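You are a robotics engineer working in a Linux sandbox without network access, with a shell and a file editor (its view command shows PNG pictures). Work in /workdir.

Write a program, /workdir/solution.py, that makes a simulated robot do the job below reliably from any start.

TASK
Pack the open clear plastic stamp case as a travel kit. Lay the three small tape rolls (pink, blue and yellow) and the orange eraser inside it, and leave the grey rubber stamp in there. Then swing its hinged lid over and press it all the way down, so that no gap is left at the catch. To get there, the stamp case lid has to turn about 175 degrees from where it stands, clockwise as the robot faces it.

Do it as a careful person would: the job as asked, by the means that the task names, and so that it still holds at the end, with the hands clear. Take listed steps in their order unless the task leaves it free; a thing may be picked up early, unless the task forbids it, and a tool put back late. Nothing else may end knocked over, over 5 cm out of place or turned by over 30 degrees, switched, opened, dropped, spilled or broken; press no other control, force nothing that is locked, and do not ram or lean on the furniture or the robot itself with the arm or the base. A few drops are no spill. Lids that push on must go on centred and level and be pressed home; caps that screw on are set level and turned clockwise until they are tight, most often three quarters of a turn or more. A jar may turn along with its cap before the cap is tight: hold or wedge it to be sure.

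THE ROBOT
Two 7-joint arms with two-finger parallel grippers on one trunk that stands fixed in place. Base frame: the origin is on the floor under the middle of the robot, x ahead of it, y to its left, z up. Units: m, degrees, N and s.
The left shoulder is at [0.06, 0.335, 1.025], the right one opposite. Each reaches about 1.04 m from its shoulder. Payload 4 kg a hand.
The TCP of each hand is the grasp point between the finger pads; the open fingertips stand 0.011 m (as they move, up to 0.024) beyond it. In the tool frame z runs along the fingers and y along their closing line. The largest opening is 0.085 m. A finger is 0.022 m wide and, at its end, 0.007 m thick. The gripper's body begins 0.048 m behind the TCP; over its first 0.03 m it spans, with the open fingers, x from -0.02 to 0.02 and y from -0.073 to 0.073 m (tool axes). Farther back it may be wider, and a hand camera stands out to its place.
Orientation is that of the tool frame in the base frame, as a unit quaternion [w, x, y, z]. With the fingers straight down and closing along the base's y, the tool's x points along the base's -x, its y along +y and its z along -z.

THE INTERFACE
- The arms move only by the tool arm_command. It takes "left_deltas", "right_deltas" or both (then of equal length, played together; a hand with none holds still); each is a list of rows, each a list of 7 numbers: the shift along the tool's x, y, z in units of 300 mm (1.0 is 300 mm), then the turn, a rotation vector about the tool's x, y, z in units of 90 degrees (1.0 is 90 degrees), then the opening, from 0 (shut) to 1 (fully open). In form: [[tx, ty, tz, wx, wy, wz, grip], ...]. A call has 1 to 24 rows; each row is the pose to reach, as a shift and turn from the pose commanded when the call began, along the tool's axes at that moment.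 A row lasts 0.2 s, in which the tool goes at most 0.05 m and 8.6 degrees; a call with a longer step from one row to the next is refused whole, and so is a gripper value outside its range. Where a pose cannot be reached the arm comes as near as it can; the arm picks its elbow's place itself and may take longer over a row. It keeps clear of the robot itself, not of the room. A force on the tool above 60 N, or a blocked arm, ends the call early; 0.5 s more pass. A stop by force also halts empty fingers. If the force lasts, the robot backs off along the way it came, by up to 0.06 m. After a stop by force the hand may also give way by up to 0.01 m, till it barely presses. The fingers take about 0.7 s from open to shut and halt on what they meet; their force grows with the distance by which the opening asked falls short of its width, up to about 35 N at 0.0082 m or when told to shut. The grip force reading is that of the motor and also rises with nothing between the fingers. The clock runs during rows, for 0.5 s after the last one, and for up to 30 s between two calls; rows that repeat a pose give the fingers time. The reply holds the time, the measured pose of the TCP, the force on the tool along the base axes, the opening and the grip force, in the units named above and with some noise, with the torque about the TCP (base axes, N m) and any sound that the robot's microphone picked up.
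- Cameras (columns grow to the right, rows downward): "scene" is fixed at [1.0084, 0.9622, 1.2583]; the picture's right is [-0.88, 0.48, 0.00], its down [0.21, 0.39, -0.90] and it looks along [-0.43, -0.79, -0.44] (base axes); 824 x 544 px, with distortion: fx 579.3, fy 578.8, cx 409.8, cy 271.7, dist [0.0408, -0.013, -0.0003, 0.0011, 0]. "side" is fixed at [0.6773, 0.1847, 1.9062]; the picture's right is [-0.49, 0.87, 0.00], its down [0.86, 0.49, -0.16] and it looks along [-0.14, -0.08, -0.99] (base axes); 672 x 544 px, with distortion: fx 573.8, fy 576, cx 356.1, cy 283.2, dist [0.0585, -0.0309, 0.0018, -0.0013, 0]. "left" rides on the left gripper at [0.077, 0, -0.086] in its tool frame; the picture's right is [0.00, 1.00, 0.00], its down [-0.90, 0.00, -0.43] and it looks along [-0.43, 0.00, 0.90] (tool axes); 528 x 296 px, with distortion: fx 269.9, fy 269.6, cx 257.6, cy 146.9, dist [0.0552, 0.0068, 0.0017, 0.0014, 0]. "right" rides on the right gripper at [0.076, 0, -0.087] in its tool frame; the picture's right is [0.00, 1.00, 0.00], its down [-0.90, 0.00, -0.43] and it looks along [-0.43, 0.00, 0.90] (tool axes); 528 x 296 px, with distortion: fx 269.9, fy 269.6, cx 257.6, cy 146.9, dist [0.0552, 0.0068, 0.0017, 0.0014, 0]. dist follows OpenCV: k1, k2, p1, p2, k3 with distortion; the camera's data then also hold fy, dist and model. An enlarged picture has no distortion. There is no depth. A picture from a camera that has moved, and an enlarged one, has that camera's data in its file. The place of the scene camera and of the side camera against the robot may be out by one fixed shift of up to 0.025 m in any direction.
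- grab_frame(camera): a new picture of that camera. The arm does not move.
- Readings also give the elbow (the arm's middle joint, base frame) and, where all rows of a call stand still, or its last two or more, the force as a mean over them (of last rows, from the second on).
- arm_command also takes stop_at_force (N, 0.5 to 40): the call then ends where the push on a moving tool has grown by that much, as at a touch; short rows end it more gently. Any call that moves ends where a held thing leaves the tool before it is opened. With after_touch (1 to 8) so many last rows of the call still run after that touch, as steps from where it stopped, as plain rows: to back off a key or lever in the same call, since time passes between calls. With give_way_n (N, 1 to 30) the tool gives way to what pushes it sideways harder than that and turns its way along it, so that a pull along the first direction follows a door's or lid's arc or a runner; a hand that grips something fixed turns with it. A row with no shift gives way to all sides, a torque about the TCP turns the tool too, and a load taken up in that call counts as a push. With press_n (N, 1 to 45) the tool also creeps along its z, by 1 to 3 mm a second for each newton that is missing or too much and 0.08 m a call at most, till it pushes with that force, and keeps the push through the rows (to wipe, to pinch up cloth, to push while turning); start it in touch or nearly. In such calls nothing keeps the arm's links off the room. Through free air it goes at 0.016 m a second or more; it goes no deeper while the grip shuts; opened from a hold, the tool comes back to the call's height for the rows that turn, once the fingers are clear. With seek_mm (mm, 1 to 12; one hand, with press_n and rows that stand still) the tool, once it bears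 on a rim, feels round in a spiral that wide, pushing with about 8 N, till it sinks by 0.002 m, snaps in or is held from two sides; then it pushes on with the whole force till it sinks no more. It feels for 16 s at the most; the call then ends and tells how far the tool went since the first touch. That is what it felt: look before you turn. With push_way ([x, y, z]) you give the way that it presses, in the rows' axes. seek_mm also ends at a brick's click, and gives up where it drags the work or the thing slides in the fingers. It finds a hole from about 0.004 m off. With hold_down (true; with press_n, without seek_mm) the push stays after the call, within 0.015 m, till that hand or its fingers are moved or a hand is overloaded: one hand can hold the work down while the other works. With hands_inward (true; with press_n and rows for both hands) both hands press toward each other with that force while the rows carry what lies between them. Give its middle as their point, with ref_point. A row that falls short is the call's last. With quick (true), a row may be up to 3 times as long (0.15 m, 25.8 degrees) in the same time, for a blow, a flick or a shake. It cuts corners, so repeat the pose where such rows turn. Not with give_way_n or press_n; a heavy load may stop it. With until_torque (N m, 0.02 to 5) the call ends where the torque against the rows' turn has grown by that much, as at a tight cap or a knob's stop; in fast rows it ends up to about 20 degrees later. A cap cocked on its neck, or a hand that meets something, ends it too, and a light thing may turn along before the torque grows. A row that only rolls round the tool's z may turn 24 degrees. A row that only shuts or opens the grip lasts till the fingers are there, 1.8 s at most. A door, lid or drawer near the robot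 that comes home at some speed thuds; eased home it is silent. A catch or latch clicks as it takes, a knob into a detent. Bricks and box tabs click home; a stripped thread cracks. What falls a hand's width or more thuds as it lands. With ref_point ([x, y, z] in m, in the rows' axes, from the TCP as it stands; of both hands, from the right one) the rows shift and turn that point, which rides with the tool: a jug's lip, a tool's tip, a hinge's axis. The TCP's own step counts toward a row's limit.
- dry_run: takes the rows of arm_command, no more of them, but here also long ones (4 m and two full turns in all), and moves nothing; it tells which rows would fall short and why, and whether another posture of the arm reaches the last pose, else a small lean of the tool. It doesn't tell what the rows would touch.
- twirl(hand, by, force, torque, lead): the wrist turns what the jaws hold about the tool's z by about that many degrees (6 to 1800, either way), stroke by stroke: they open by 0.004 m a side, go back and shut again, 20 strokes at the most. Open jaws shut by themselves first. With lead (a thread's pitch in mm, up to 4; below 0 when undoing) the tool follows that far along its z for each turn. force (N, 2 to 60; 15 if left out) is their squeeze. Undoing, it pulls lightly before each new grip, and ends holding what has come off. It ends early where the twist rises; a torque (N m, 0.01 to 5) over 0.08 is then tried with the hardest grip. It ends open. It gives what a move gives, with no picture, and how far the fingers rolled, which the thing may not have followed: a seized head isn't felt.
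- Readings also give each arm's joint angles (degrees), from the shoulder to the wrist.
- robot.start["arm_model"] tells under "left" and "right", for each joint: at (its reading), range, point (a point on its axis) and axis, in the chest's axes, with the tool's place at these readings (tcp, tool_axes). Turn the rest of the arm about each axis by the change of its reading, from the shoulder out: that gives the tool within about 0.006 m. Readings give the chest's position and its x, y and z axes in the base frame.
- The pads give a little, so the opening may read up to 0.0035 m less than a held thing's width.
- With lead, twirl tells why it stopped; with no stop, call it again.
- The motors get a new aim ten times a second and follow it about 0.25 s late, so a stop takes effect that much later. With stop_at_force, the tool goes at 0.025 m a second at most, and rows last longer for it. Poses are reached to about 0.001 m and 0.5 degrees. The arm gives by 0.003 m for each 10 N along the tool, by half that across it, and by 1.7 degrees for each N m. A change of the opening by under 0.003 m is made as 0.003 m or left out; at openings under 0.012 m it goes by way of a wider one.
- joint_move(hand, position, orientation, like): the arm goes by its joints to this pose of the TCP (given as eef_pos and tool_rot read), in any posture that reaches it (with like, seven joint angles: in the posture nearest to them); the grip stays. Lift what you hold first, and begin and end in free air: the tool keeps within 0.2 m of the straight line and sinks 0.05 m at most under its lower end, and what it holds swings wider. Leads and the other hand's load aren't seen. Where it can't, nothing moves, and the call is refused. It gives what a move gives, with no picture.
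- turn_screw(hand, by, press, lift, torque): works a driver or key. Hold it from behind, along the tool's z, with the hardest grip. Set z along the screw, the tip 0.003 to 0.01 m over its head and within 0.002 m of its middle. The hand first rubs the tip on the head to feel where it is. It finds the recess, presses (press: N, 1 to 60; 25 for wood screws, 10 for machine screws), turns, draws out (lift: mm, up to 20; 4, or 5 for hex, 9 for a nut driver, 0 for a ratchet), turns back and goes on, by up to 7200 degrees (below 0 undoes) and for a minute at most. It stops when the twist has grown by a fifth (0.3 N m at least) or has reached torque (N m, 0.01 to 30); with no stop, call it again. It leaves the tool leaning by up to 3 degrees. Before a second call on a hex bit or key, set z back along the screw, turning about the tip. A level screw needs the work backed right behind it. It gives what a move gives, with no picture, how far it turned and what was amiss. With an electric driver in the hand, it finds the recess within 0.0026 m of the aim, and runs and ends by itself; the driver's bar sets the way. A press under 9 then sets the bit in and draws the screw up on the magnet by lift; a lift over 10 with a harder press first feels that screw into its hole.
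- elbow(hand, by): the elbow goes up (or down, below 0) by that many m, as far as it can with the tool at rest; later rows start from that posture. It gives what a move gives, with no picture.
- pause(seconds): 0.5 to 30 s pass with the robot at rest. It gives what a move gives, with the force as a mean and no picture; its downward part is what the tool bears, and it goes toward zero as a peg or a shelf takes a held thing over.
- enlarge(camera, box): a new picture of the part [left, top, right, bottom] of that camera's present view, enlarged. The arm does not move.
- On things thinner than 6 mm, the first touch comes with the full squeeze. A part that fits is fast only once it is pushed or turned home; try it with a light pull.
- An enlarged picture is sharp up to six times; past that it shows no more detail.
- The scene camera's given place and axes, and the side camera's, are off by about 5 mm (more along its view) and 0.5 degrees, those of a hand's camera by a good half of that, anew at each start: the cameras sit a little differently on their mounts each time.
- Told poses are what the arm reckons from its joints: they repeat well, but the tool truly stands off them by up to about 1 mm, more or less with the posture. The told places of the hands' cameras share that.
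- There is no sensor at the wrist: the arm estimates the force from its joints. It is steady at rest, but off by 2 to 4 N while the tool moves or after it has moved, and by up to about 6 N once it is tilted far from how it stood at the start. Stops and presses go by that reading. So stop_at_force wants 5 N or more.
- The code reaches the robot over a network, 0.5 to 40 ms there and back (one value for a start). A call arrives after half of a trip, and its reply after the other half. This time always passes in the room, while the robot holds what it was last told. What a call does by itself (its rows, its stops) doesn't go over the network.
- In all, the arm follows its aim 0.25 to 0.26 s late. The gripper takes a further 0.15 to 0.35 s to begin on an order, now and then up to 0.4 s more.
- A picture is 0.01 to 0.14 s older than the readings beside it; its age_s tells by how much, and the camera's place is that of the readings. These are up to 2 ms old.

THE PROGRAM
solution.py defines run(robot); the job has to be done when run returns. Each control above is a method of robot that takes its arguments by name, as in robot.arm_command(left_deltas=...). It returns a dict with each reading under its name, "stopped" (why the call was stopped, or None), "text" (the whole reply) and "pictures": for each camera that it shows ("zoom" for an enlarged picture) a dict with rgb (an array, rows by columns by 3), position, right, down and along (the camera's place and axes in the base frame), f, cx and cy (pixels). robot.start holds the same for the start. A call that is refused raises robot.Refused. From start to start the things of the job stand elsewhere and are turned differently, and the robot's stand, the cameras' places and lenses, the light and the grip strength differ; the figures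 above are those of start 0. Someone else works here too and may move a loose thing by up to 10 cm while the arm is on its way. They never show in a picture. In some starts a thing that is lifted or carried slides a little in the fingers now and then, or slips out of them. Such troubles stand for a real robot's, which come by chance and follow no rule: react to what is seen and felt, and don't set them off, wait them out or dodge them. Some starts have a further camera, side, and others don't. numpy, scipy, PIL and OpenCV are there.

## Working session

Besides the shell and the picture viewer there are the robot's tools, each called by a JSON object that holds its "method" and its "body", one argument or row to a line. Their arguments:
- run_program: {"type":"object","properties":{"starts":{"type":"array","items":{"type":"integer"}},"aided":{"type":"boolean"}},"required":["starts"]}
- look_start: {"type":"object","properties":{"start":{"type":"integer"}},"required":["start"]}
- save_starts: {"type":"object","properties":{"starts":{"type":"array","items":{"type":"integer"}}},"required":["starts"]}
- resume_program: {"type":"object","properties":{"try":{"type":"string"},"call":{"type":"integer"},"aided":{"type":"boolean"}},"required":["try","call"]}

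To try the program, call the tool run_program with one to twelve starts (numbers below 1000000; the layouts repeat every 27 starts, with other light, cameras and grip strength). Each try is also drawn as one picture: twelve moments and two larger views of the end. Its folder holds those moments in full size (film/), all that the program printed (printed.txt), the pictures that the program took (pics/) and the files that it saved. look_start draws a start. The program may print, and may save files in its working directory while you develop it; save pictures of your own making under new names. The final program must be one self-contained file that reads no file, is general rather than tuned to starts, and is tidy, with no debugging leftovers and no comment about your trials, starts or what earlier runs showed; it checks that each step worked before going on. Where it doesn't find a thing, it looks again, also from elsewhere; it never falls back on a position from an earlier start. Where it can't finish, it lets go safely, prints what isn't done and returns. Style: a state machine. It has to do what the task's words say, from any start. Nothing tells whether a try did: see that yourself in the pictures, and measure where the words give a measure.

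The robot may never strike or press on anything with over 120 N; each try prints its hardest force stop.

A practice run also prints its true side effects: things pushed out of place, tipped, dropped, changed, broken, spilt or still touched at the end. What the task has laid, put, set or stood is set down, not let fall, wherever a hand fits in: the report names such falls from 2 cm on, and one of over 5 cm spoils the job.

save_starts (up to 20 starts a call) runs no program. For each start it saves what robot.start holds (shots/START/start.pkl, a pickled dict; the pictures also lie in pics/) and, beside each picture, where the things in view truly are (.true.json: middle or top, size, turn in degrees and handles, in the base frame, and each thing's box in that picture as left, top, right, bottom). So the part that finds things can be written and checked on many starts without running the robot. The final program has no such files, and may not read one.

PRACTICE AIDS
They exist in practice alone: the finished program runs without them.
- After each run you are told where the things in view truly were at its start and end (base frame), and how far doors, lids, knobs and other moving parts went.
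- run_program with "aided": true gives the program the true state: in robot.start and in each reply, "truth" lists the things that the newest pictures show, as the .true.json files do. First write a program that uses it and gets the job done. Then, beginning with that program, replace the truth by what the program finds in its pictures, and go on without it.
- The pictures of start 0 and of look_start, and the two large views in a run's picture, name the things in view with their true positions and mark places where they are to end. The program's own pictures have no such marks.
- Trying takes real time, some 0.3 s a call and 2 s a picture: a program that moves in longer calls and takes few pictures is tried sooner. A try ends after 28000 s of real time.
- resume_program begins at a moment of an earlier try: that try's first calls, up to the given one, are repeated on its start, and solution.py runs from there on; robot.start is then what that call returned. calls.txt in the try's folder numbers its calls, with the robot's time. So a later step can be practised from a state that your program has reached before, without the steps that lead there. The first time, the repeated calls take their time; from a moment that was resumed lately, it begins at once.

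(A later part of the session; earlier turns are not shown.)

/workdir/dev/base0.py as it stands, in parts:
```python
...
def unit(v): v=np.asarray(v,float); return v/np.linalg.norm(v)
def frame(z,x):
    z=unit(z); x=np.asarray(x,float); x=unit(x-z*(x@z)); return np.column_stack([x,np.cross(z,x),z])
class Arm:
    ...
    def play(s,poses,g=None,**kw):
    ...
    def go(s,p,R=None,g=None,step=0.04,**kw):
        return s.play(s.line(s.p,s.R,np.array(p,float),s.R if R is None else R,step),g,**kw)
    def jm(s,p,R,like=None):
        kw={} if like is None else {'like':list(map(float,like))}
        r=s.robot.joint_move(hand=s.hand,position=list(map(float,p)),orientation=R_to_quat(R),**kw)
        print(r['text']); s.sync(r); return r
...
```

{"method": "run_program", "body": {
  "starts": [0],
  "aided": true
}}

```text
start 0: the program ran to its end; ended at 13 s after 13 calls; force stops 0; side effects: none; picture: runs/003_start0/film.png
truly, at the start (base frame, m): washi tape roll middle [0.591, -0.216, 0.767], turned 157.0 degrees; stamp case top [0.733, 0.198, 0.766], turned -101.0 degrees; washi tape roll middle [0.644, 0.427, 0.767], turned -82.0 degrees; washi tape roll middle [0.688, 0.002, 0.767], turned 48.0 degrees; eraser middle [0.697, 0.588, 0.766], turned 81.0 degrees; stamp case lid middle [0.769, 0.38, 0.791], turned to 175.0 degrees (shut 0.0, open 175.0)
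truly, at the end (base frame, m): washi tape roll middle [0.591, -0.216, 0.767], turned 157.0 degrees; stamp case top [0.733, 0.198, 0.766], turned -101.0 degrees; washi tape roll middle [0.644, 0.427, 0.767], turned -82.0 degrees; washi tape roll middle [0.688, 0.002, 0.767], turned 48.0 degrees; eraser middle [0.697, 0.588, 0.766], turned 81.0 degrees; stamp case lid middle [0.769, 0.38, 0.791], turned to 175.0 degrees (shut 0.0, open 175.0); pebble picture offcut middle [0.85, 0.415, 0.764], its own corners [[0.832, 0.427, 0.764], [0.829, 0.411, 0.764], [0.868, 0.403, 0.763], [0.871, 0.419, 0.764]], 100% lying open; cling stamp middle [0.669, 0.256, 0.766], turned -100.0 degrees; cream paper sheet middle [0.892, 0.463, 0.763], its own corners [[0.821, 0.527, 0.763], [0.814, 0.407, 0.763], [0.963, 0.398, 0.763], [0.971, 0.518, 0.763]], 100% lying open; night picture middle [0.905, 0.459, 0.764], its own corners [[0.885, 0.493, 0.764], [0.875, 0.434, 0.764], [0.924, 0.426, 0.764], [0.935, 0.485, 0.764]], 100% lying open; stamp case middle [0.733, 0.198, 0.772], turned -101.0 degrees; tree picture middle [0.947, 0.442, 0.765], its own corners [[0.972, 0.512, 0.764], [0.873, 0.435, 0.764], [0.921, 0.372, 0.763], [1.02, 0.448, 0.766]], 100% lying open; lake picture middle [0.998, 0.446, 0.765], its own corners [[1.005, 0.503, 0.764], [0.942, 0.432, 0.764], [0.99, 0.389, 0.764], [1.054, 0.459, 0.764]], 100% lying open; grey paper scrap middle [1.003, 0.445, 0.764], its own corners [[0.971, 0.497, 0.764], [0.965, 0.397, 0.764], [1.035, 0.393, 0.764], [1.041, 0.493, 0.764]], 100% lying open; white paper sheet middle [1.028, 0.447, 0.763], its own corners [[0.985, 0.526, 0.763], [0.951, 0.401, 0.764], [1.071, 0.367, 0.763], [1.106, 0.493, 0.763]], 100% lying open; white art board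 middle [0.905, 0.68, 0.761], turned -4.0 degrees
truly, parts that move: stamp case lid turns from 0 (shut) to 175 (open) degrees: 175 at the start, 175 to 175 on the way, 175 at the end; journal front pages turns from 0 (shut) to 183 (open) degrees: 180.8 at the start, 180.8 to 180.8 on the way, 180.8 at the end; pink clip jaw turns from 0 (shut) to 34 (open) degrees: 11.9 at the start, 11.9 to 11.9 on the way, 11.9 at the end
 0.764], [0.829, 0.411, 0.764], [0.868, 0.403, 0.763]], 'top_z': 0.764, 'own_corners': [[0.832, 0.427, 0.764], [0.829, 0.411, 0.764], [0.868, 0.403, 0.763], [0.871, 0.419, 0.764]], 'lies_open': 1.0}, {'name': 'cling stamp', 'centre': [0.669, 0.256, 0.766], 'size': [0.072, 0.041, 0.003], 'yaw': -100.0, 'tilt': 1, 'foot_top_z': [0.764, 0.768]}, {'name': 'cream paper sheet', 'centre': [0.892, 0.463, 0.763], 'corners': [[0.971, 0.518, 0.763], [0.821, 0.527, 0.763], [0.814, 0.407, 0.763], [0.963, 0.398, 0.763]], 'top_z': 0.764, 'own_corners': [[0.821, 0.527, 0.763], [0.814, 0.407, 0.763], [0.963, 0.398, 0.763], [0.971, 0.518, 0.763]], 'lies_open': 1.0}, {'name': 'night picture', 'centre': [0.905, 0.459, 0.764], 'corners': [[0.935, 0.485, 0.764], [0.885, 0.493, 0.764], [0.875, 0.434, 0.764], [0.924, 0.426, 0.764]], 'top_z': 0.765, 'own_corners': [[0.885, 0.493, 0.764], [0.875, 0.434, 0.764], [0.924, 0.426, 0.764], [0.935, 0.485, 0.764]], 'lies_open': 1.0}, {'name': 'stamp case', 'centre': [0.733, 0.198, 0.772], 'size': [0.185, 0.2, 0.02], 'yaw': -101.0, 'tilt': 1, 'foot_top_z': [0.76, 0.783]}, {'name': 'tree picture', 'centre': [0.947, 0.442, 0.765], 'corners': [[1.02, 0.448, 0.766], [0.972, 0.512, 0.764], [0.873, 0.435, 0.764], [0.921, 0.372, 0.763]], 'top_z': 0.766, 'own_corners': [[0.972, 0.512, 0.764], [0.873, 0.435, 0.764], [0.921, 0.372, 0.763],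 [1.02, 0.448, 0.766]], 'lies_open': 1.0}, {'name': 'lake picture', 'centre': [0.998, 0.446, 0.765], 'corners': [[1.054, 0.459, 0.764], [1.005, 0.503, 0.764], [0.942, 0.432, 0.764], [0.99, 0.389, 0.764]], 'top_z': 0.766, 'own_corners': [[1.005, 0.503, 0.764], [0.942, 0.432, 0.764], [0.99, 0.389, 0.764], [1.054, 0.459, 0.764]], 'lies_open': 1.0}, {'name': 'grey paper scrap', 'centre': [1.003, 0.445, 0.764], 'corners': [[1.041, 0.493, 0.764], [0.971, 0.497, 0.764], [0.965, 0.397, 0.764], [1.035, 0.393, 0.764]], 'top_z': 0.765, 'own_corners': [[0.971, 0.497, 0.764], [0.965, 0.397, 0.764], [1.035, 0.393, 0.764], [1.041, 0.493, 0.764]], 'lies_open': 1.0}, {'name': 'white paper sheet', 'centre': [1.028, 0.447, 0.763], 'corners': [[1.106, 0.493, 0.763], [0.985, 0.526, 0.763], [0.951, 0.401, 0.764], [1.071, 0.367, 0.763]], 'top_z': 0.764, 'own_corners': [[0.985, 0.526, 0.763], [0.951, 0.401, 0.764], [1.071, 0.367, 0.763], [1.106, 0.493, 0.763]], 'lies_open': 1.0}, {'name': 'white art board', 'centre': [0.905, 0.68, 0.761], 'size': [0.105, 0.148, 0.001], 'yaw': -4.0, 'tilt': 0, 'foot_top_z': [0.76, 0.761]}], 'pictures': {}}
```

```bash
cd /workdir; ls runs/003_start0 runs/003_start0/*/; cut -c1-900 runs/003_start0/printed.txt; cat runs/003_start0/calls.txt | cut -c1-200
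```

```text
runs/003_start0:
calls.txt
film
film.png
pics
printed.txt
solution.py

runs/003_start0/film/:
00_0s.png
01_0s.png
02_0s.png
03_10s.png
04_10s.png
05_10s.png
06_10s.png
07_10s.png
08_10s.png
09_13s.png
10_13s.png
11_13s.png

runs/003_start0/pics/:
000_left.json
000_left.png
000_right.json
000_right.png
000_scene.json
000_scene.png
000_side.json
000_side.png
001_zoom.json
001_zoom.png
002_zoom.json
002_zoom.png
003_zoom.json
003_zoom.png
006_left.json
006_left.png
007_zoom.json
007_zoom.png
009_left.json
009_left.png
010_zoom.json
010_zoom.png
012_left.json
012_left.png
['Refused', 'start']
[{'name': 'washi tape roll', 'centre': [0.591, -0.216, 0.767], 'size': [0.045, 0.043, 0.015], 'yaw': 157.0, 'tilt': 0, 'foot_top_z': [0.76, 0.775]}, {'name': 'stamp case', 'top': [0.733, 0.198, 0.766], 'size': [0.179, 0.194], 'yaw': -101.0}, {'name': 'washi tape roll', 'centre': [0.644, 0.427, 0.767], 'size': [0.045, 0.043, 0.015], 'yaw': -82.0, 'tilt': 0, 'foot_top_z': [0.76, 0.775]}, {'name': 'washi tape roll', 'centre': [0.688, 0.002, 0.767], 'size': [0.045, 0.043, 0.015], 'yaw': 48.0, 'tilt': 0, 'foot_top_z': [0.76, 0.775]}, {'name': 'eraser', 'centre': [0.697, 0.588, 0.766], 'size': [0.062, 0.022, 0.012], 'yaw': 81.0, 'tilt': 0, 'foot_top_z': [0.76, 0.772]}, {'name': 'stamp case lid', 'centre': [0.769, 0.38, 0.791], 'handles': [[0.788, 0.472, 0.801]], 'moves': 'turns', 'axis': [-0.98, 0.2, -0.02], 'pivot': [0.751, 0.289, 0.783], 'now': 175.0, 'shut_open': [0.0, 175.0]}]
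3.20 times; it has an f, cx and cy of its own
{'position': array([1.0084, 0.9622, 1.2583]), 'right': array([-0.8793,  0.4763,  0.    ]), 'down': array([ 0.2101,  0.3878, -0.8975]), 'along': array([-0.4275, -0.7891, -0.4411]), 'f': 1854.4, 'cx': 538.9, 'cy': 5.2, 'age_s': 0.128, 'rgb': (543, 824, 3)}
{'position': array([0.6773, 0.1847, 1.9062]), 'right': array([-0.4926,  0.8703,  0.    ]), 'down': array([ 0.8597,  0.4866, -0.1553]), 'along': array([-0.1352, -0.0765, -0.9879]), 'f': 1418.0, 'cx': 228.1, 'cy': -89.9, 'age_s': 0.11, 'rgb': (544, 672, 3)}
time_s: 9.8
left_eef_pos: [0.68, 0.2899, 1.0499]
left_tool_rot: [0.0, 0.976, -0.001, 0.219]
left_force: [-1.0, -0.5, -0.4]
left_moment: [-0.23, -0.13, -0.11]
left_finger_gap: 0.0851
left_finger_force: 0.0
left_joint angles: [-1.3, 26.4, -9.4, 77.4, 8.7, 51.6, -10.0]
left_elbow: [0.2461, 0.3401, 1.4018]
right_eef_pos: [0.4519, -0.0842, 1.1215]
right_tool_rot: [0.0, 0.0, 1.0, 0.0]
right_force: [-0.1, -0.2, 1.4]
right_moment: [0.05, -0.06, -0.09]
right_finger_gap: 0.0851
right_finger_force: 0.1
right_joint angles: [21.4, 21.7, -17.1, 66.6, 6.2, 92.5, 142.9]
right_elbow: [0.205, -0.2788, 1.4163]
chest position: [-0.0, -0.0001, 1.0249]
chest axes: [[1.0, 0.0, 0.0], [0.0, 1.0, 0.0], [0.0, 0.0, 1.0]]
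taken
{'position': array([0.7126, 0.2899, 1.1612]), 'right': array([-8.0e-04, -1.0e+00, -1.1e-03]), 'down': array([-1.0e+00,  8.0e-04,  2.8e-03]), 'along': array([-0.0028,  0.0011, -1.    ]), 'f': 274.3, 'cx': 261.9, 'cy': 147.4, 'age_s': 0.097, 'rgb': (296, 528, 3)}
cmd left [0.7  0.22 0.92] -> [0.6999, 0.2195, 0.9204] [-0.2, 0.0, -0.6] [9.5, 36.8, -4.4, 84.2, 13.8, 35.2, -22.1] None [] 0.55
time_s: 11.1
left_eef_pos: [0.6999, 0.2195, 0.9204]
left_tool_rot: [-0.001, 0.976, -0.001, 0.217]
left_force: [-0.2, 0.0, -0.6]
left_moment: [-0.15, 0.09, 0.13]
left_finger_gap: 0.0851
left_finger_force: 0.1
left_joint angles: [9.5, 36.8, -4.4, 84.2, 13.8, 35.2, -22.1]
left_elbow: [0.309, 0.294, 1.3621]
right_eef_pos: [0.4519, -0.0842, 1.1215]
right_tool_rot: [0.0, 0.0, 1.0, 0.0]
right_force: [-1.0, -0.7, 1.4]
right_moment: [0.06, -0.2, -0.12]
right_finger_gap: 0.0851
right_finger_force: 0.0
right_joint angles: [21.4, 21.7, -17.1, 66.6, 6.2, 92.5, 142.9]
right_elbow: [0.205, -0.2788, 1.4163]
left joints allow a turn about the tool's z of: [230.0, -210.0]
chest position: [-0.0, -0.0001, 1.0249]
chest axes: [[1.0, 0.0, 0.0], [0.0, 1.0, 0.0], [0.0, 0.0, 1.0]]
cmd left [0.72 0.42 0.92] -> [0.719, 0.4189, 0.9201] [-0.6, -2.0, 0.1] [-18.7, 39.6, -15.4, 80.5, 9.9, 36.4, 2.3] None [] 0.68
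{'stopped': None, 'text': 'left hand would fall short: row 2, 3 (row 2: joint 4 at its end (1 is at the shoulder); short by 0.131 m and 0.0 degrees; no clear posture reaches the last pose from here)', 'left hand would fall short': 'row 2, 3 (row 2: joint 4 at its end (1 is at the shoulder); short by 0.131 m and 0.0 degrees; no clear posture reaches the last pose from here)', 'truth': [{'name': 'washi tape roll', 'centre': [0.591, -0.216, 0.767], 'size': [0.045, 0.043, 0.015], 'yaw': 157.0, 'tilt': 0, 'foot_top_z': [0.76, 0.775]}, {'name': 'stamp case', 'top': [0.733, 0.198, 0.766], 'size': [0.179, 0.194], 'yaw': -101.0}, {'name': 'washi tape roll', 'centre': [0.644, 0.427, 0.767], 'size': [0.045, 0.043, 0.015], 'yaw': -82.0, 'tilt': 0, 'foot_top_z': [0.76, 0.775]}, {'name': 'washi tape roll', 'centre': [0.688, 0.002, 0.767], 'size': [0.045, 0.043, 0.015], 'yaw': 48.0, 'tilt': 0, 'foot_to
{'stopped': None, 'text': 'every row is in reach', 'every row is in reach': '', 'truth': [{'name': 'washi tape roll', 'centre': [0.591, -0.216, 0.767], 'size': [0.045, 0.043, 0.015], 'yaw': 157.0, 'tilt': 0, 'foot_top_z': [0.76, 0.775]}, {'name': 'stamp case', 'top': [0.733, 0.198, 0.766], 'size': [0.179, 0.194], 'yaw': -101.0}, {'name': 'washi tape roll', 'centre': [0.644, 0.427, 0.767], 'size': [0.045, 0.043, 0.015], 'yaw': -82.0, 'tilt': 0, 'foot_top_z': [0.76, 0.775]}, {'name': 'washi tape roll', 'centre': [0.688, 0.002, 0.767], 'size': [0.045, 0.043, 0.015], 'yaw': 48.0, 'tilt': 0, 'foot_top_z': [0.76, 0.775]}, {'name': 'eraser', 'centre': [0.697, 0.588, 0.766], 'size': [0.062, 0.022, 0.012], 'yaw': 81.0, 'tilt': 0, 'foot_top_z': [0.76, 0.772]}, {'name': 'stamp case lid', 'centre': [0.769, 0.38, 0.791], 'handles': [[0.788, 0.472, 0.801]], 'moves': 'turns', 'axis': [-0.98, 0.2, -0.02
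1 0.1 s enlarge
2 0.1 s enlarge
3 0.1 s enlarge
4 9.8 s joint_move
5 9.8 s grab_frame
6 9.8 s enlarge
7 11.1 s arm_command
8 11.1 s grab_frame
9 11.2 s enlarge
10 12.9 s arm_command
11 12.9 s grab_frame
12 12.9 s dry_run
13 12.9 s dry_run
```

```bash
cd /workdir; python3 - <<'E'
import cv2,numpy as np
P='runs/003_start0/pics/'
a=cv2.imread(P+'001_zoom.png');b=cv2.imread(P+'002_zoom.png');c=cv2.imread(P+'003_zoom.png')
print(a.shape,b.shape,c.shape)
def pad(i,h,w): o=np.zeros((h,w,3),np.uint8); o[:i.shape[0],:i.shape[1]]=i; return o
cv2.imwrite('pics/a.png',np.hstack([pad(a,544,824),pad(b,544,824)]))
ims=[cv2.resize(cv2.imread(P+n+'.png'),None,fx=1.6,fy=1.6,interpolation=cv2.INTER_CUBIC) for n in ['006_left','007_zoom','009_left','012_left']]
cv2.imwrite('pics/b.png',np.vstack([np.hstack(ims[:2]),np.hstack(ims[2:])]))
E
```

```text
(543, 824, 3) (543, 824, 3) (544, 672, 3)
```

View /workdir/pics/a.png

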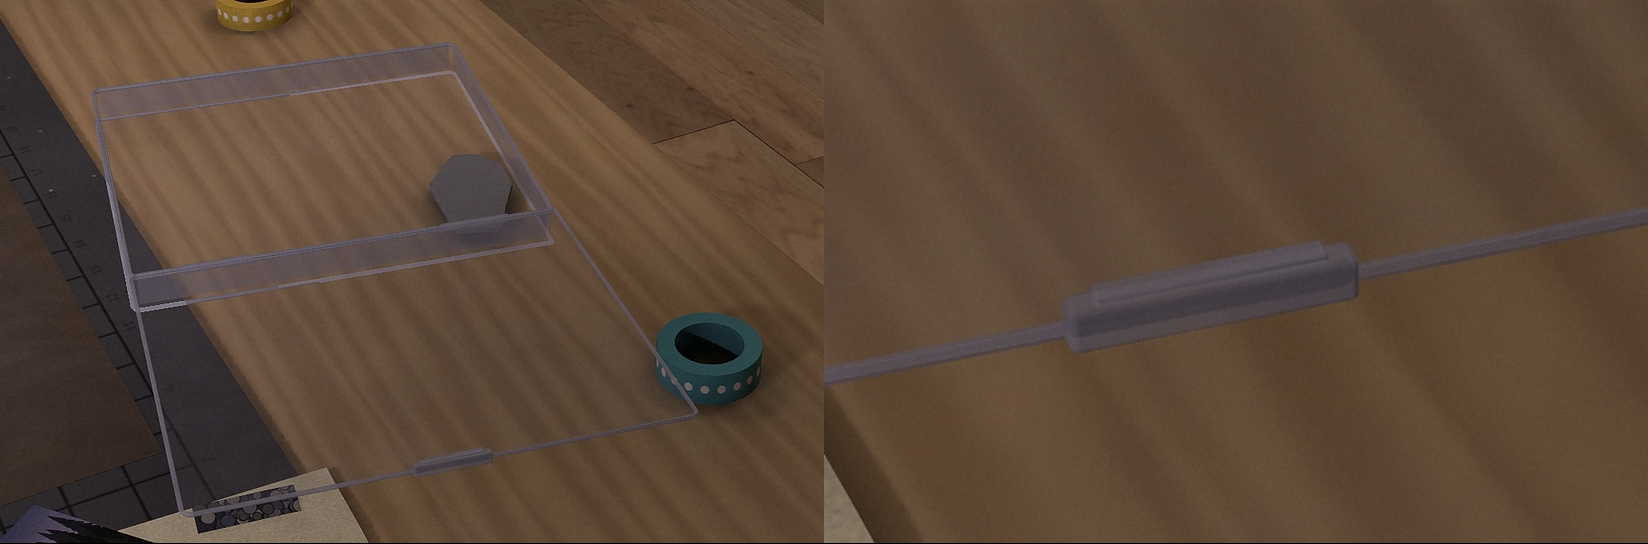

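View /workdir/pics/b.png

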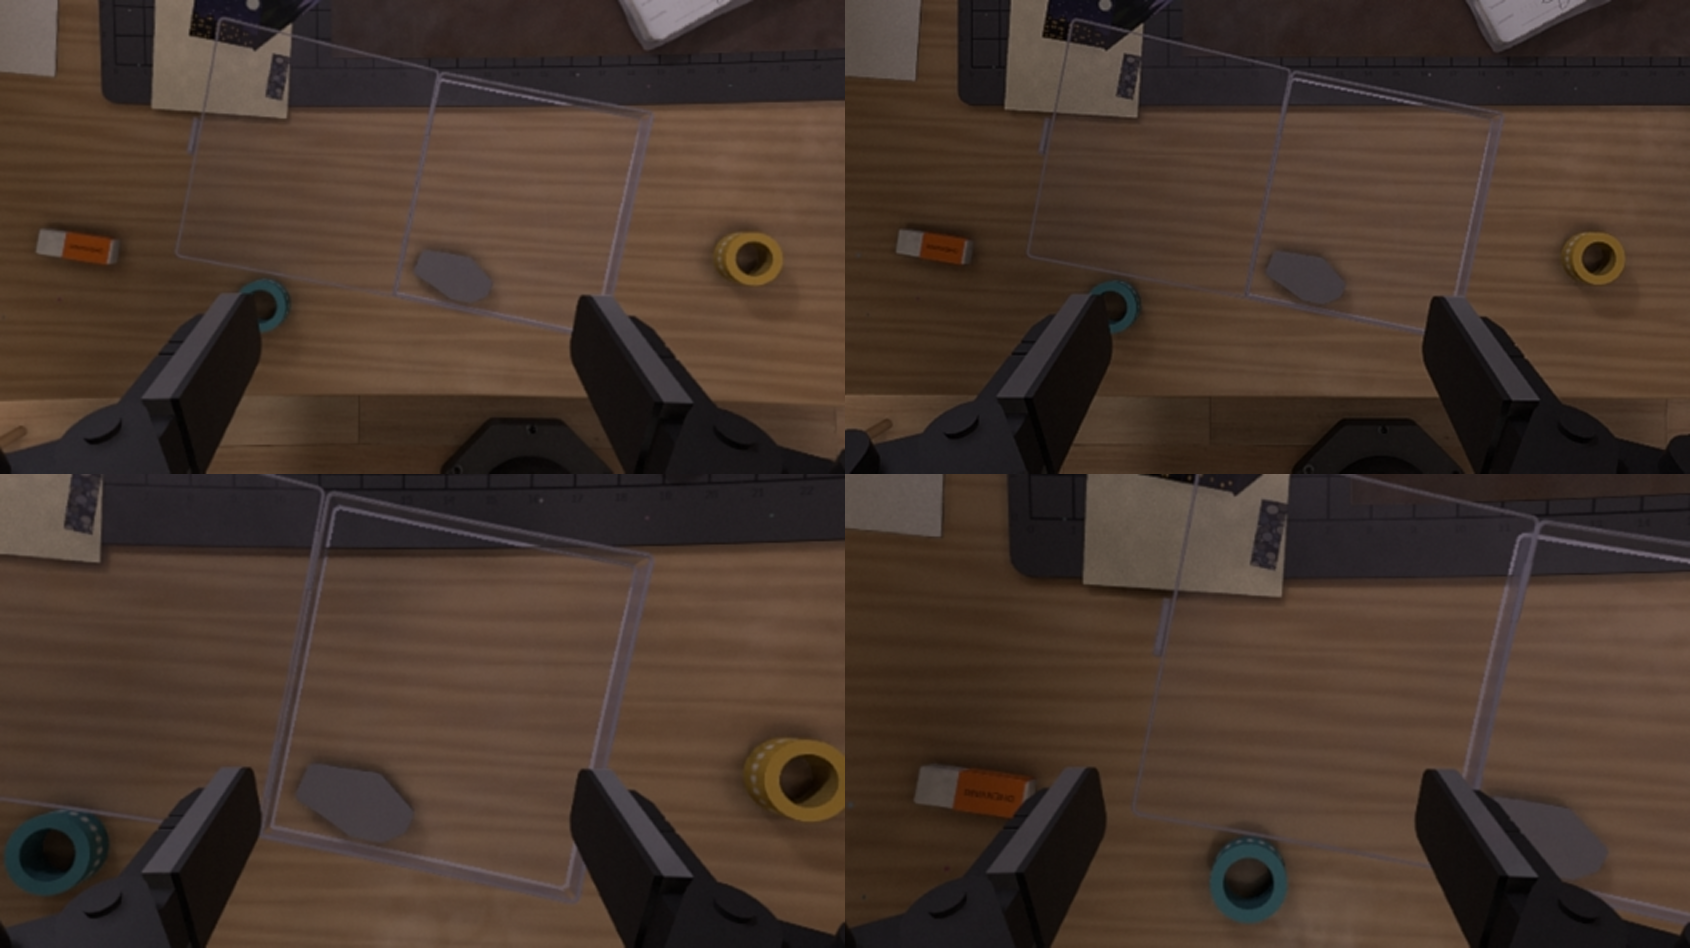

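```bash
cd /workdir; cat dev/base0.py > solution.py; cat >> solution.py <<'E'
def lid(r):
    for t in r.get('truth',[]):
        if t['name']=='stamp case lid': return t
def show(robot,tag):
    r=robot.grab_frame(camera='scene'); t=lid(r)
    print(tag,r.get('time_s'),t['now'],t['pivot'],t['axis'],t['handles'])
def run(robot):
    L=Arm(robot,'left')
    t=lid(robot.start); piv=np.array(t['pivot']); yaw=np.radians(-101.3)
    u=np.array([np.cos(yaw),np.sin(yaw),0]); v=np.array([-u[1],u[0],0]); Z=np.array([0,0,1.])
    def P(th,r,s): th=np.radians(th); return piv+r*(np.cos(th)*u+np.sin(th)*Z)+s*v
    tl=np.radians(55); az=unit(u*0.6+v*0.8)
    z=az*np.sin(tl)-Z*np.cos(tl)
    R=frame(z,Z)
    tip=P(175,0.175,-0.07); tip[2]=0.772
    tcp=tip-z*0.024
    L.jm(tcp-az*0.05+Z*0.12,R,[-40,40,0,80,60,50,0])
    L.play([(L.p,L.R)],g=0.0)
    L.go(tcp-az*0.05); L.go(tcp,step=0.01)
    robot.enlarge(camera='scene',box=[250,270,490,470])
    base=tcp-P(175,0.175,-0.07)+Z*0.012
    L.go(tcp+Z*0.012,step=0.005); show(robot,'lift')
    L.play([(P(th,0.175,-0.07)+base,R) for th in np.arange(173,149,-2)]); show(robot,'150')
    robot.enlarge(camera='scene',box=[250,220,490,420])
    L.play([(P(th,0.175,-0.07)+base,R) for th in np.arange(152,170,4)]); show(robot,'back')
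    robot.pause(seconds=3); show(robot,'back+3')
    L.play([(P(th,0.175,-0.07)+base,R) for th in np.arange(166,119,-3)]); show(robot,'120')
    robot.enlarge(camera='scene',box=[250,150,490,420])
    L.play([(P(th,0.175,-0.07)+base,R) for th in np.arange(124,140,4)]); show(robot,'back')
    robot.pause(seconds=3); show(robot,'back+3')
E
```

```text
(no output)
```

{"method": "run_program", "body": {
  "starts": [0],
  "aided": true
}}

```text
start 0: the program ran to its end; ended at 28 s after 21 calls; force stops 0; side effects: stamp case lid is still touched; picture: runs/004_start0/film.png
truly, at the start (base frame, m): washi tape roll middle [0.591, -0.216, 0.767], turned 157.0 degrees; stamp case top [0.733, 0.198, 0.766], turned -101.0 degrees; washi tape roll middle [0.644, 0.427, 0.767], turned -82.0 degrees; washi tape roll middle [0.688, 0.002, 0.767], turned 48.0 degrees; eraser middle [0.697, 0.588, 0.766], turned 81.0 degrees; stamp case lid middle [0.769, 0.38, 0.791], turned to 175.0 degrees (shut 0.0, open 175.0)
truly, at the end (base frame, m): washi tape roll middle [0.591, -0.216, 0.767], turned 157.0 degrees; stamp case top [0.738, 0.185, 0.766], turned -100.0 degrees; washi tape roll middle [0.644, 0.427, 0.767], turned -82.0 degrees; washi tape roll middle [0.688, 0.002, 0.767], turned 48.0 degrees; eraser middle [0.697, 0.588, 0.766], turned 81.0 degrees; stamp case lid middle [0.764, 0.344, 0.846], turned to 137.5 degrees (shut 0.0, open 175.0); pebble picture offcut middle [0.85, 0.415, 0.764], its own corners [[0.832, 0.427, 0.764], [0.829, 0.411, 0.764], [0.868, 0.403, 0.763], [0.871, 0.419, 0.764]], 100% lying open; cream paper sheet middle [0.892, 0.463, 0.763], its own corners [[0.821, 0.527, 0.763], [0.814, 0.407, 0.763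], [0.963, 0.398, 0.763], [0.971, 0.518, 0.763]], 100% lying open; cling stamp middle [0.673, 0.241, 0.766], turned -99.0 degrees; night picture middle [0.905, 0.459, 0.764], its own corners [[0.885, 0.493, 0.764], [0.875, 0.434, 0.764], [0.924, 0.426, 0.764], [0.935, 0.485, 0.764]], 100% lying open; tree picture middle [0.947, 0.442, 0.765], its own corners [[0.972, 0.512, 0.764], [0.873, 0.435, 0.764], [0.921, 0.372, 0.763], [1.02, 0.448, 0.766]], 100% lying open; stamp case middle [0.737, 0.185, 0.772], turned -100.0 degrees; lake picture middle [0.998, 0.446, 0.765], its own corners [[1.005, 0.503, 0.764], [0.942, 0.432, 0.764], [0.99, 0.389, 0.764], [1.054, 0.459, 0.764]], 100% lying open; grey paper scrap middle [1.003, 0.445, 0.764], its own corners [[0.971, 0.497, 0.764], [0.965, 0.397, 0.764], [1.035, 0.393, 0.764], [1.041, 0.493, 0.764]], 100% lying open; white paper sheet middle [1.028, 0.447, 0.763], its own corners [[0.985, 0.526, 0.763], [0.951, 0.401, 0.764], [1.071, 0.367, 0.763], [1.106, 0.493, 0.763]], 100% lying open; old town picture middle [1.074, 0.453, 0.764], its own corners [[1.044, 0.506, 0.763], [1.034, 0.406, 0.764], [1.105, 0.399, 0.763], [1.115, 0.499, 0.763]], 100% lying open
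truly, parts that move: stamp case lid turns from 0 (shut) to 175 (open) degrees: 175 at the start, 122.8 to 175 on the way, 137.5 at the end
time_s: 5.5
left_eef_pos: [0.6701, 0.5258, 0.9062]
left_tool_rot: [0.188, 0.808, -0.364, 0.423]
left_force: [-1.6, -1.7, -0.4]
left_moment: [-0.08, -0.25, 0.03]
left_finger_gap: 0.0851
left_finger_force: 0.0
left_joint angles: [-69.8, 75.2, -73.1, 73.2, 17.0, 50.1, 74.5]
left_elbow: [0.1911, 0.7141, 1.1378]
right_eef_pos: [0.4519, -0.0842, 1.1216]
right_tool_rot: [0.0, 0.0, 1.0, 0.0]
right_force: [0.6, -0.3, 0.3]
right_moment: [0.15, 0.1, -0.01]
right_finger_gap: 0.0851
right_finger_force: 0.1
right_joint angles: [21.4, 21.7, -17.1, 66.6, 6.2, 92.5, 142.9]
right_elbow: [0.205, -0.2788, 1.4163]
chest position: [-0.0, -0.0001, 1.0249]
chest axes: [[1.0, 0.0, 0.0], [0.0, 1.0, 0.0], [0.0, 0.0, 1.0]]
cmd left [0.6701 0.5258 0.9062] -> [0.6701, 0.5257, 0.9061] [-1.5, -1.7, -0.5] [-69.8, 75.2, -73.1, 73.2, 17.0, 50.1, 74.5] None [] 1.02
cmd left [0.6701 0.5256 0.7858] -> [0.6694, 0.5253, 0.7846] [-1.4, -1.7, -0.5] [-69.1, 86.3, -68.7, 73.3, 20.4, 43.7, 81.9] None [] 0.59
cmd left [0.7034 0.4883 0.7858] -> [0.7032, 0.4884, 0.7853] [-2.0, -0.3, -1.1] [-63.7, 85.8, -67.9, 72.5, 20.1, 40.1, 79.2] None [] 0.69
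cmd left [0.7034 0.4883 0.7978] -> [0.7029, 0.488, 0.7969] [-0.6, -0.9, -2.2] [-63.9, 84.6, -68.1, 72.9, 19.7, 40.4, 78.6] None [] 0.69
lift None 171.9 [0.753, 0.282, 0.783] [-0.98, 0.21, -0.01] [[0.792, 0.464, 0.812]]
cmd left [0.6992 0.4675 0.8674] -> [0.6992, 0.4678, 0.867] [-0.4, -1.1, -1.9] [-64.0, 76.5, -69.2, 77.3, 17.0, 40.1, 72.5] None [] 1.63
150 None 150.1 [0.754, 0.28, 0.783] [-0.98, 0.2, -0.02] [[0.785, 0.439, 0.878]]
cmd left [0.7028 0.4852 0.8189] -> [0.702, 0.4847, 0.818] [-1.1, -1.1, 0.6] [-63.8, 81.9, -68.0, 74.0, 18.3, 40.6, 76.6] None [] 0.98
back None 167.2 [0.754, 0.278, 0.783] [-0.98, 0.19, -0.01] [[0.787, 0.457, 0.827]]
back+3 None 167.1 [0.754, 0.277, 0.783] [-0.98, 0.19, -0.01] [[0.787, 0.457, 0.827]]
cmd left [0.6869 0.4057 0.9325] -> [0.6875, 0.4057, 0.9325] [-0.3, -0.4, -2.5] [-63.0, 67.6, -71.1, 86.1, 15.4, 34.7, 64.0] None [] 2.46
120 None 122.8 [0.753, 0.276, 0.783] [-0.98, 0.18, -0.02] [[0.768, 0.375, 0.942]]
cmd left [0.6939 0.4408 0.9041] -> [0.6942, 0.441, 0.9033] [-1.1, -0.6, -1.0] [-63.8, 72.2, -70.5, 81.2, 16.5, 38.3, 68.1] None [] 0.97
back None 137.5 [0.753, 0.276, 0.783] [-0.98, 0.17, -0.02] [[0.775, 0.411, 0.911]]
back+3 None 137.5 [0.753, 0.276, 0.783] [-0.98, 0.17, -0.02] [[0.775, 0.411, 0.911]]
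```

```bash
cd /workdir; python3 - <<'E'
import cv2,numpy as np,glob
fs=sorted(glob.glob('runs/004_start0/pics/*zoom.png')); print(fs)
def pad(i,h,w): o=np.zeros((h,w,3),np.uint8); o[:i.shape[0],:i.shape[1]]=i; return o
ims=[cv2.imread(f) for f in fs]
ims=[np.clip(i*1.5,0,255).astype(np.uint8) for i in ims]
cv2.imwrite('pics/a.png',np.hstack([pad(i,544,824) for i in ims[:2]]))
E
```

```text
['runs/004_start0/pics/006_zoom.png', 'runs/004_start0/pics/012_zoom.png', 'runs/004_start0/pics/019_zoom.png']
```

View /workdir/pics/a.png

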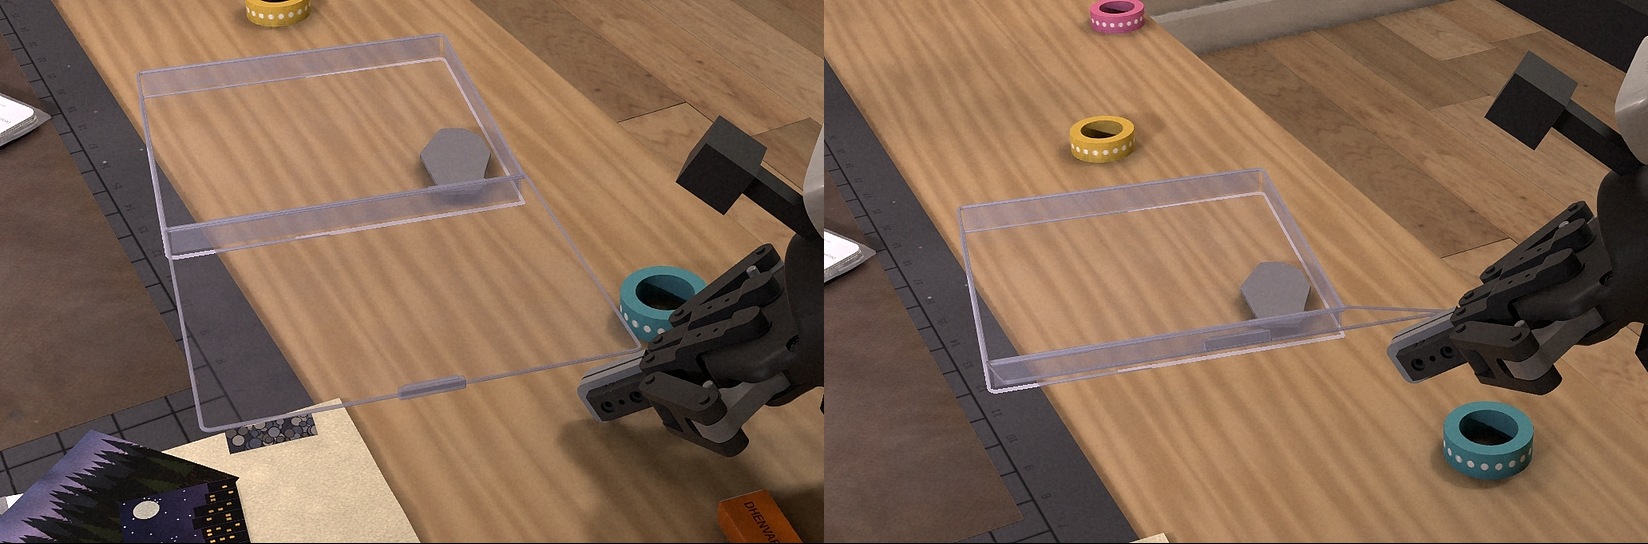

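```bash
cd /workdir; cat > dev/data.py <<'E'
import pickle, json, glob, numpy as np
def load(s):
    d=pickle.load(open(f'/workdir/shots/{s}/start.pkl','rb'))
    th={}; seen={}
    for f in glob.glob(f'/workdir/shots/{s}/pics/*.true.json'):
        cam=f.split('_')[-1].split('.')[0]
        for t in json.load(open(f))['things']:
            k=(t['name'],tuple(t.get('centre',t.get('top')))); th[k]=t; seen.setdefault(k,[]).append(cam)
    T={'rolls':[t for t in th.values() if t['name'].startswith('washi')],
       'eraser':[t for t in th.values() if t['name']=='eraser'][0],
       'case':[t for t in th.values() if t['name']=='stamp case' and 'top' in t][0],
       'lid':[t for t in th.values() if t['name']=='stamp case lid'][0],'seen':seen}
    l=T['lid']; a=np.array(l['handles'][0])-l['pivot']; T['yaw']=np.arctan2(-a[1],-a[0])
    return d,T
E
python3 - <<'E'
import sys; sys.path.insert(0,'dev')
from data import *
import cv2
for s in range(27):
    d,T=load(s); c=np.array(T['case']['top'][:2]); y=T['yaw']; u=np.array([np.cos(y),np.sin(y)]); v=np.array([-u[1],u[0]])
    o=[]
    for t in T['rolls']+[T['eraser']]:
        q=np.array(t['centre'][:2])-c; a,b=q@u,q@v
        dl=np.hypot(max(-0.28-a,a+0.0925,0),max(abs(b)-0.1,0)); dt=np.hypot(max(abs(a)-0.0925,0),max(abs(b)-0.1,0))
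        if min(dl,dt)<0.075: o.append(f"{t['name'][:5]} lid {dl:.3f} tray {dt:.3f}")
    miss=[k[0] for k,cs in T['seen'].items() if 'scene' not in cs and k[0] in('eraser','washi tape roll','stamp case lid')]
    miss2=[k[0] for k,cs in T['seen'].items() if 'side' not in cs and k[0] in('eraser','washi tape roll','stamp case lid')]
    print(s,o,'notscene',miss,'notside',miss2, np.round(d['pictures']['scene']['f']), d['pictures']['left']['f'])
ims=[cv2.imread(f'/workdir/shots/{s}/pics/000_side.png') for s in [6,8,9,17,24,26]]
ims=[np.clip(i*1.4,0,255).astype(np.uint8) for i in ims]
cv2.imwrite('/workdir/pics/m_side.png',np.vstack([np.hstack(ims[:3]),np.hstack(ims[3:])]))
E
```

```text
0 ['washi lid 0.033 tray 0.119'] notscene [] notside [] 579.0 269.9
1 [] notscene [] notside [] 718.0 269.9
2 [] notscene [] notside [] 573.0 269.9
3 [] notscene [] notside [] 631.0 269.9
4 ['washi lid 0.076 tray 0.045'] notscene [] notside [] 718.0 269.9
5 [] notscene [] notside [] 655.0 269.9
6 ['washi lid 0.035 tray 0.083'] notscene [] notside [] 639.0 269.9
7 ['washi lid 0.069 tray 0.256'] notscene [] notside [] 675.0 269.9
8 [] notscene [] notside [] 584.0 269.9
9 [] notscene [] notside [] 718.0 269.9
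10 ['washi lid 0.033 tray 0.221'] notscene [] notside [] 518.0 269.9
11 ['washi lid 0.039 tray 0.213', 'erase lid 0.030 tray 0.217'] notscene [] notside [] 718.0 269.9
12 [] notscene [] notside [] 666.0 269.9
13 ['erase lid 0.024 tray 0.110'] notscene [] notside [] 718.0 269.9
14 ['washi lid 0.074 tray 0.163'] notscene [] notside [] 576.0 269.9
15 [] notscene [] notside [] 680.0 269.9
16 [] notscene [] notside [] 702.0 269.9
17 [] notscene [] notside [] 718.0 269.9
18 ['washi lid 0.065 tray 0.251'] notscene [] notside [] 537.0 269.9
19 ['washi lid 0.044 tray 0.053'] notscene [] notside [] 691.0 269.9
20 ['erase lid 0.065 tray 0.252'] notscene [] notside [] 564.0 269.9
21 [] notscene [] notside [] 536.0 269.9
22 ['washi lid 0.039 tray 0.226'] notscene [] notside [] 718.0 269.9
23 [] notscene [] notside [] 618.0 269.9
24 ['washi lid 0.061 tray 0.248', 'erase lid 0.053 tray 0.070'] notscene [] notside [] 691.0 269.9
25 ['washi lid 0.000 tray 0.175', 'erase lid 0.074 tray 0.261'] notscene [] notside [] 718.0 269.9
26 ['washi lid 0.071 tray 0.135', 'erase lid 0.031 tray 0.051'] notscene [] notside [] 595.0 269.9
```

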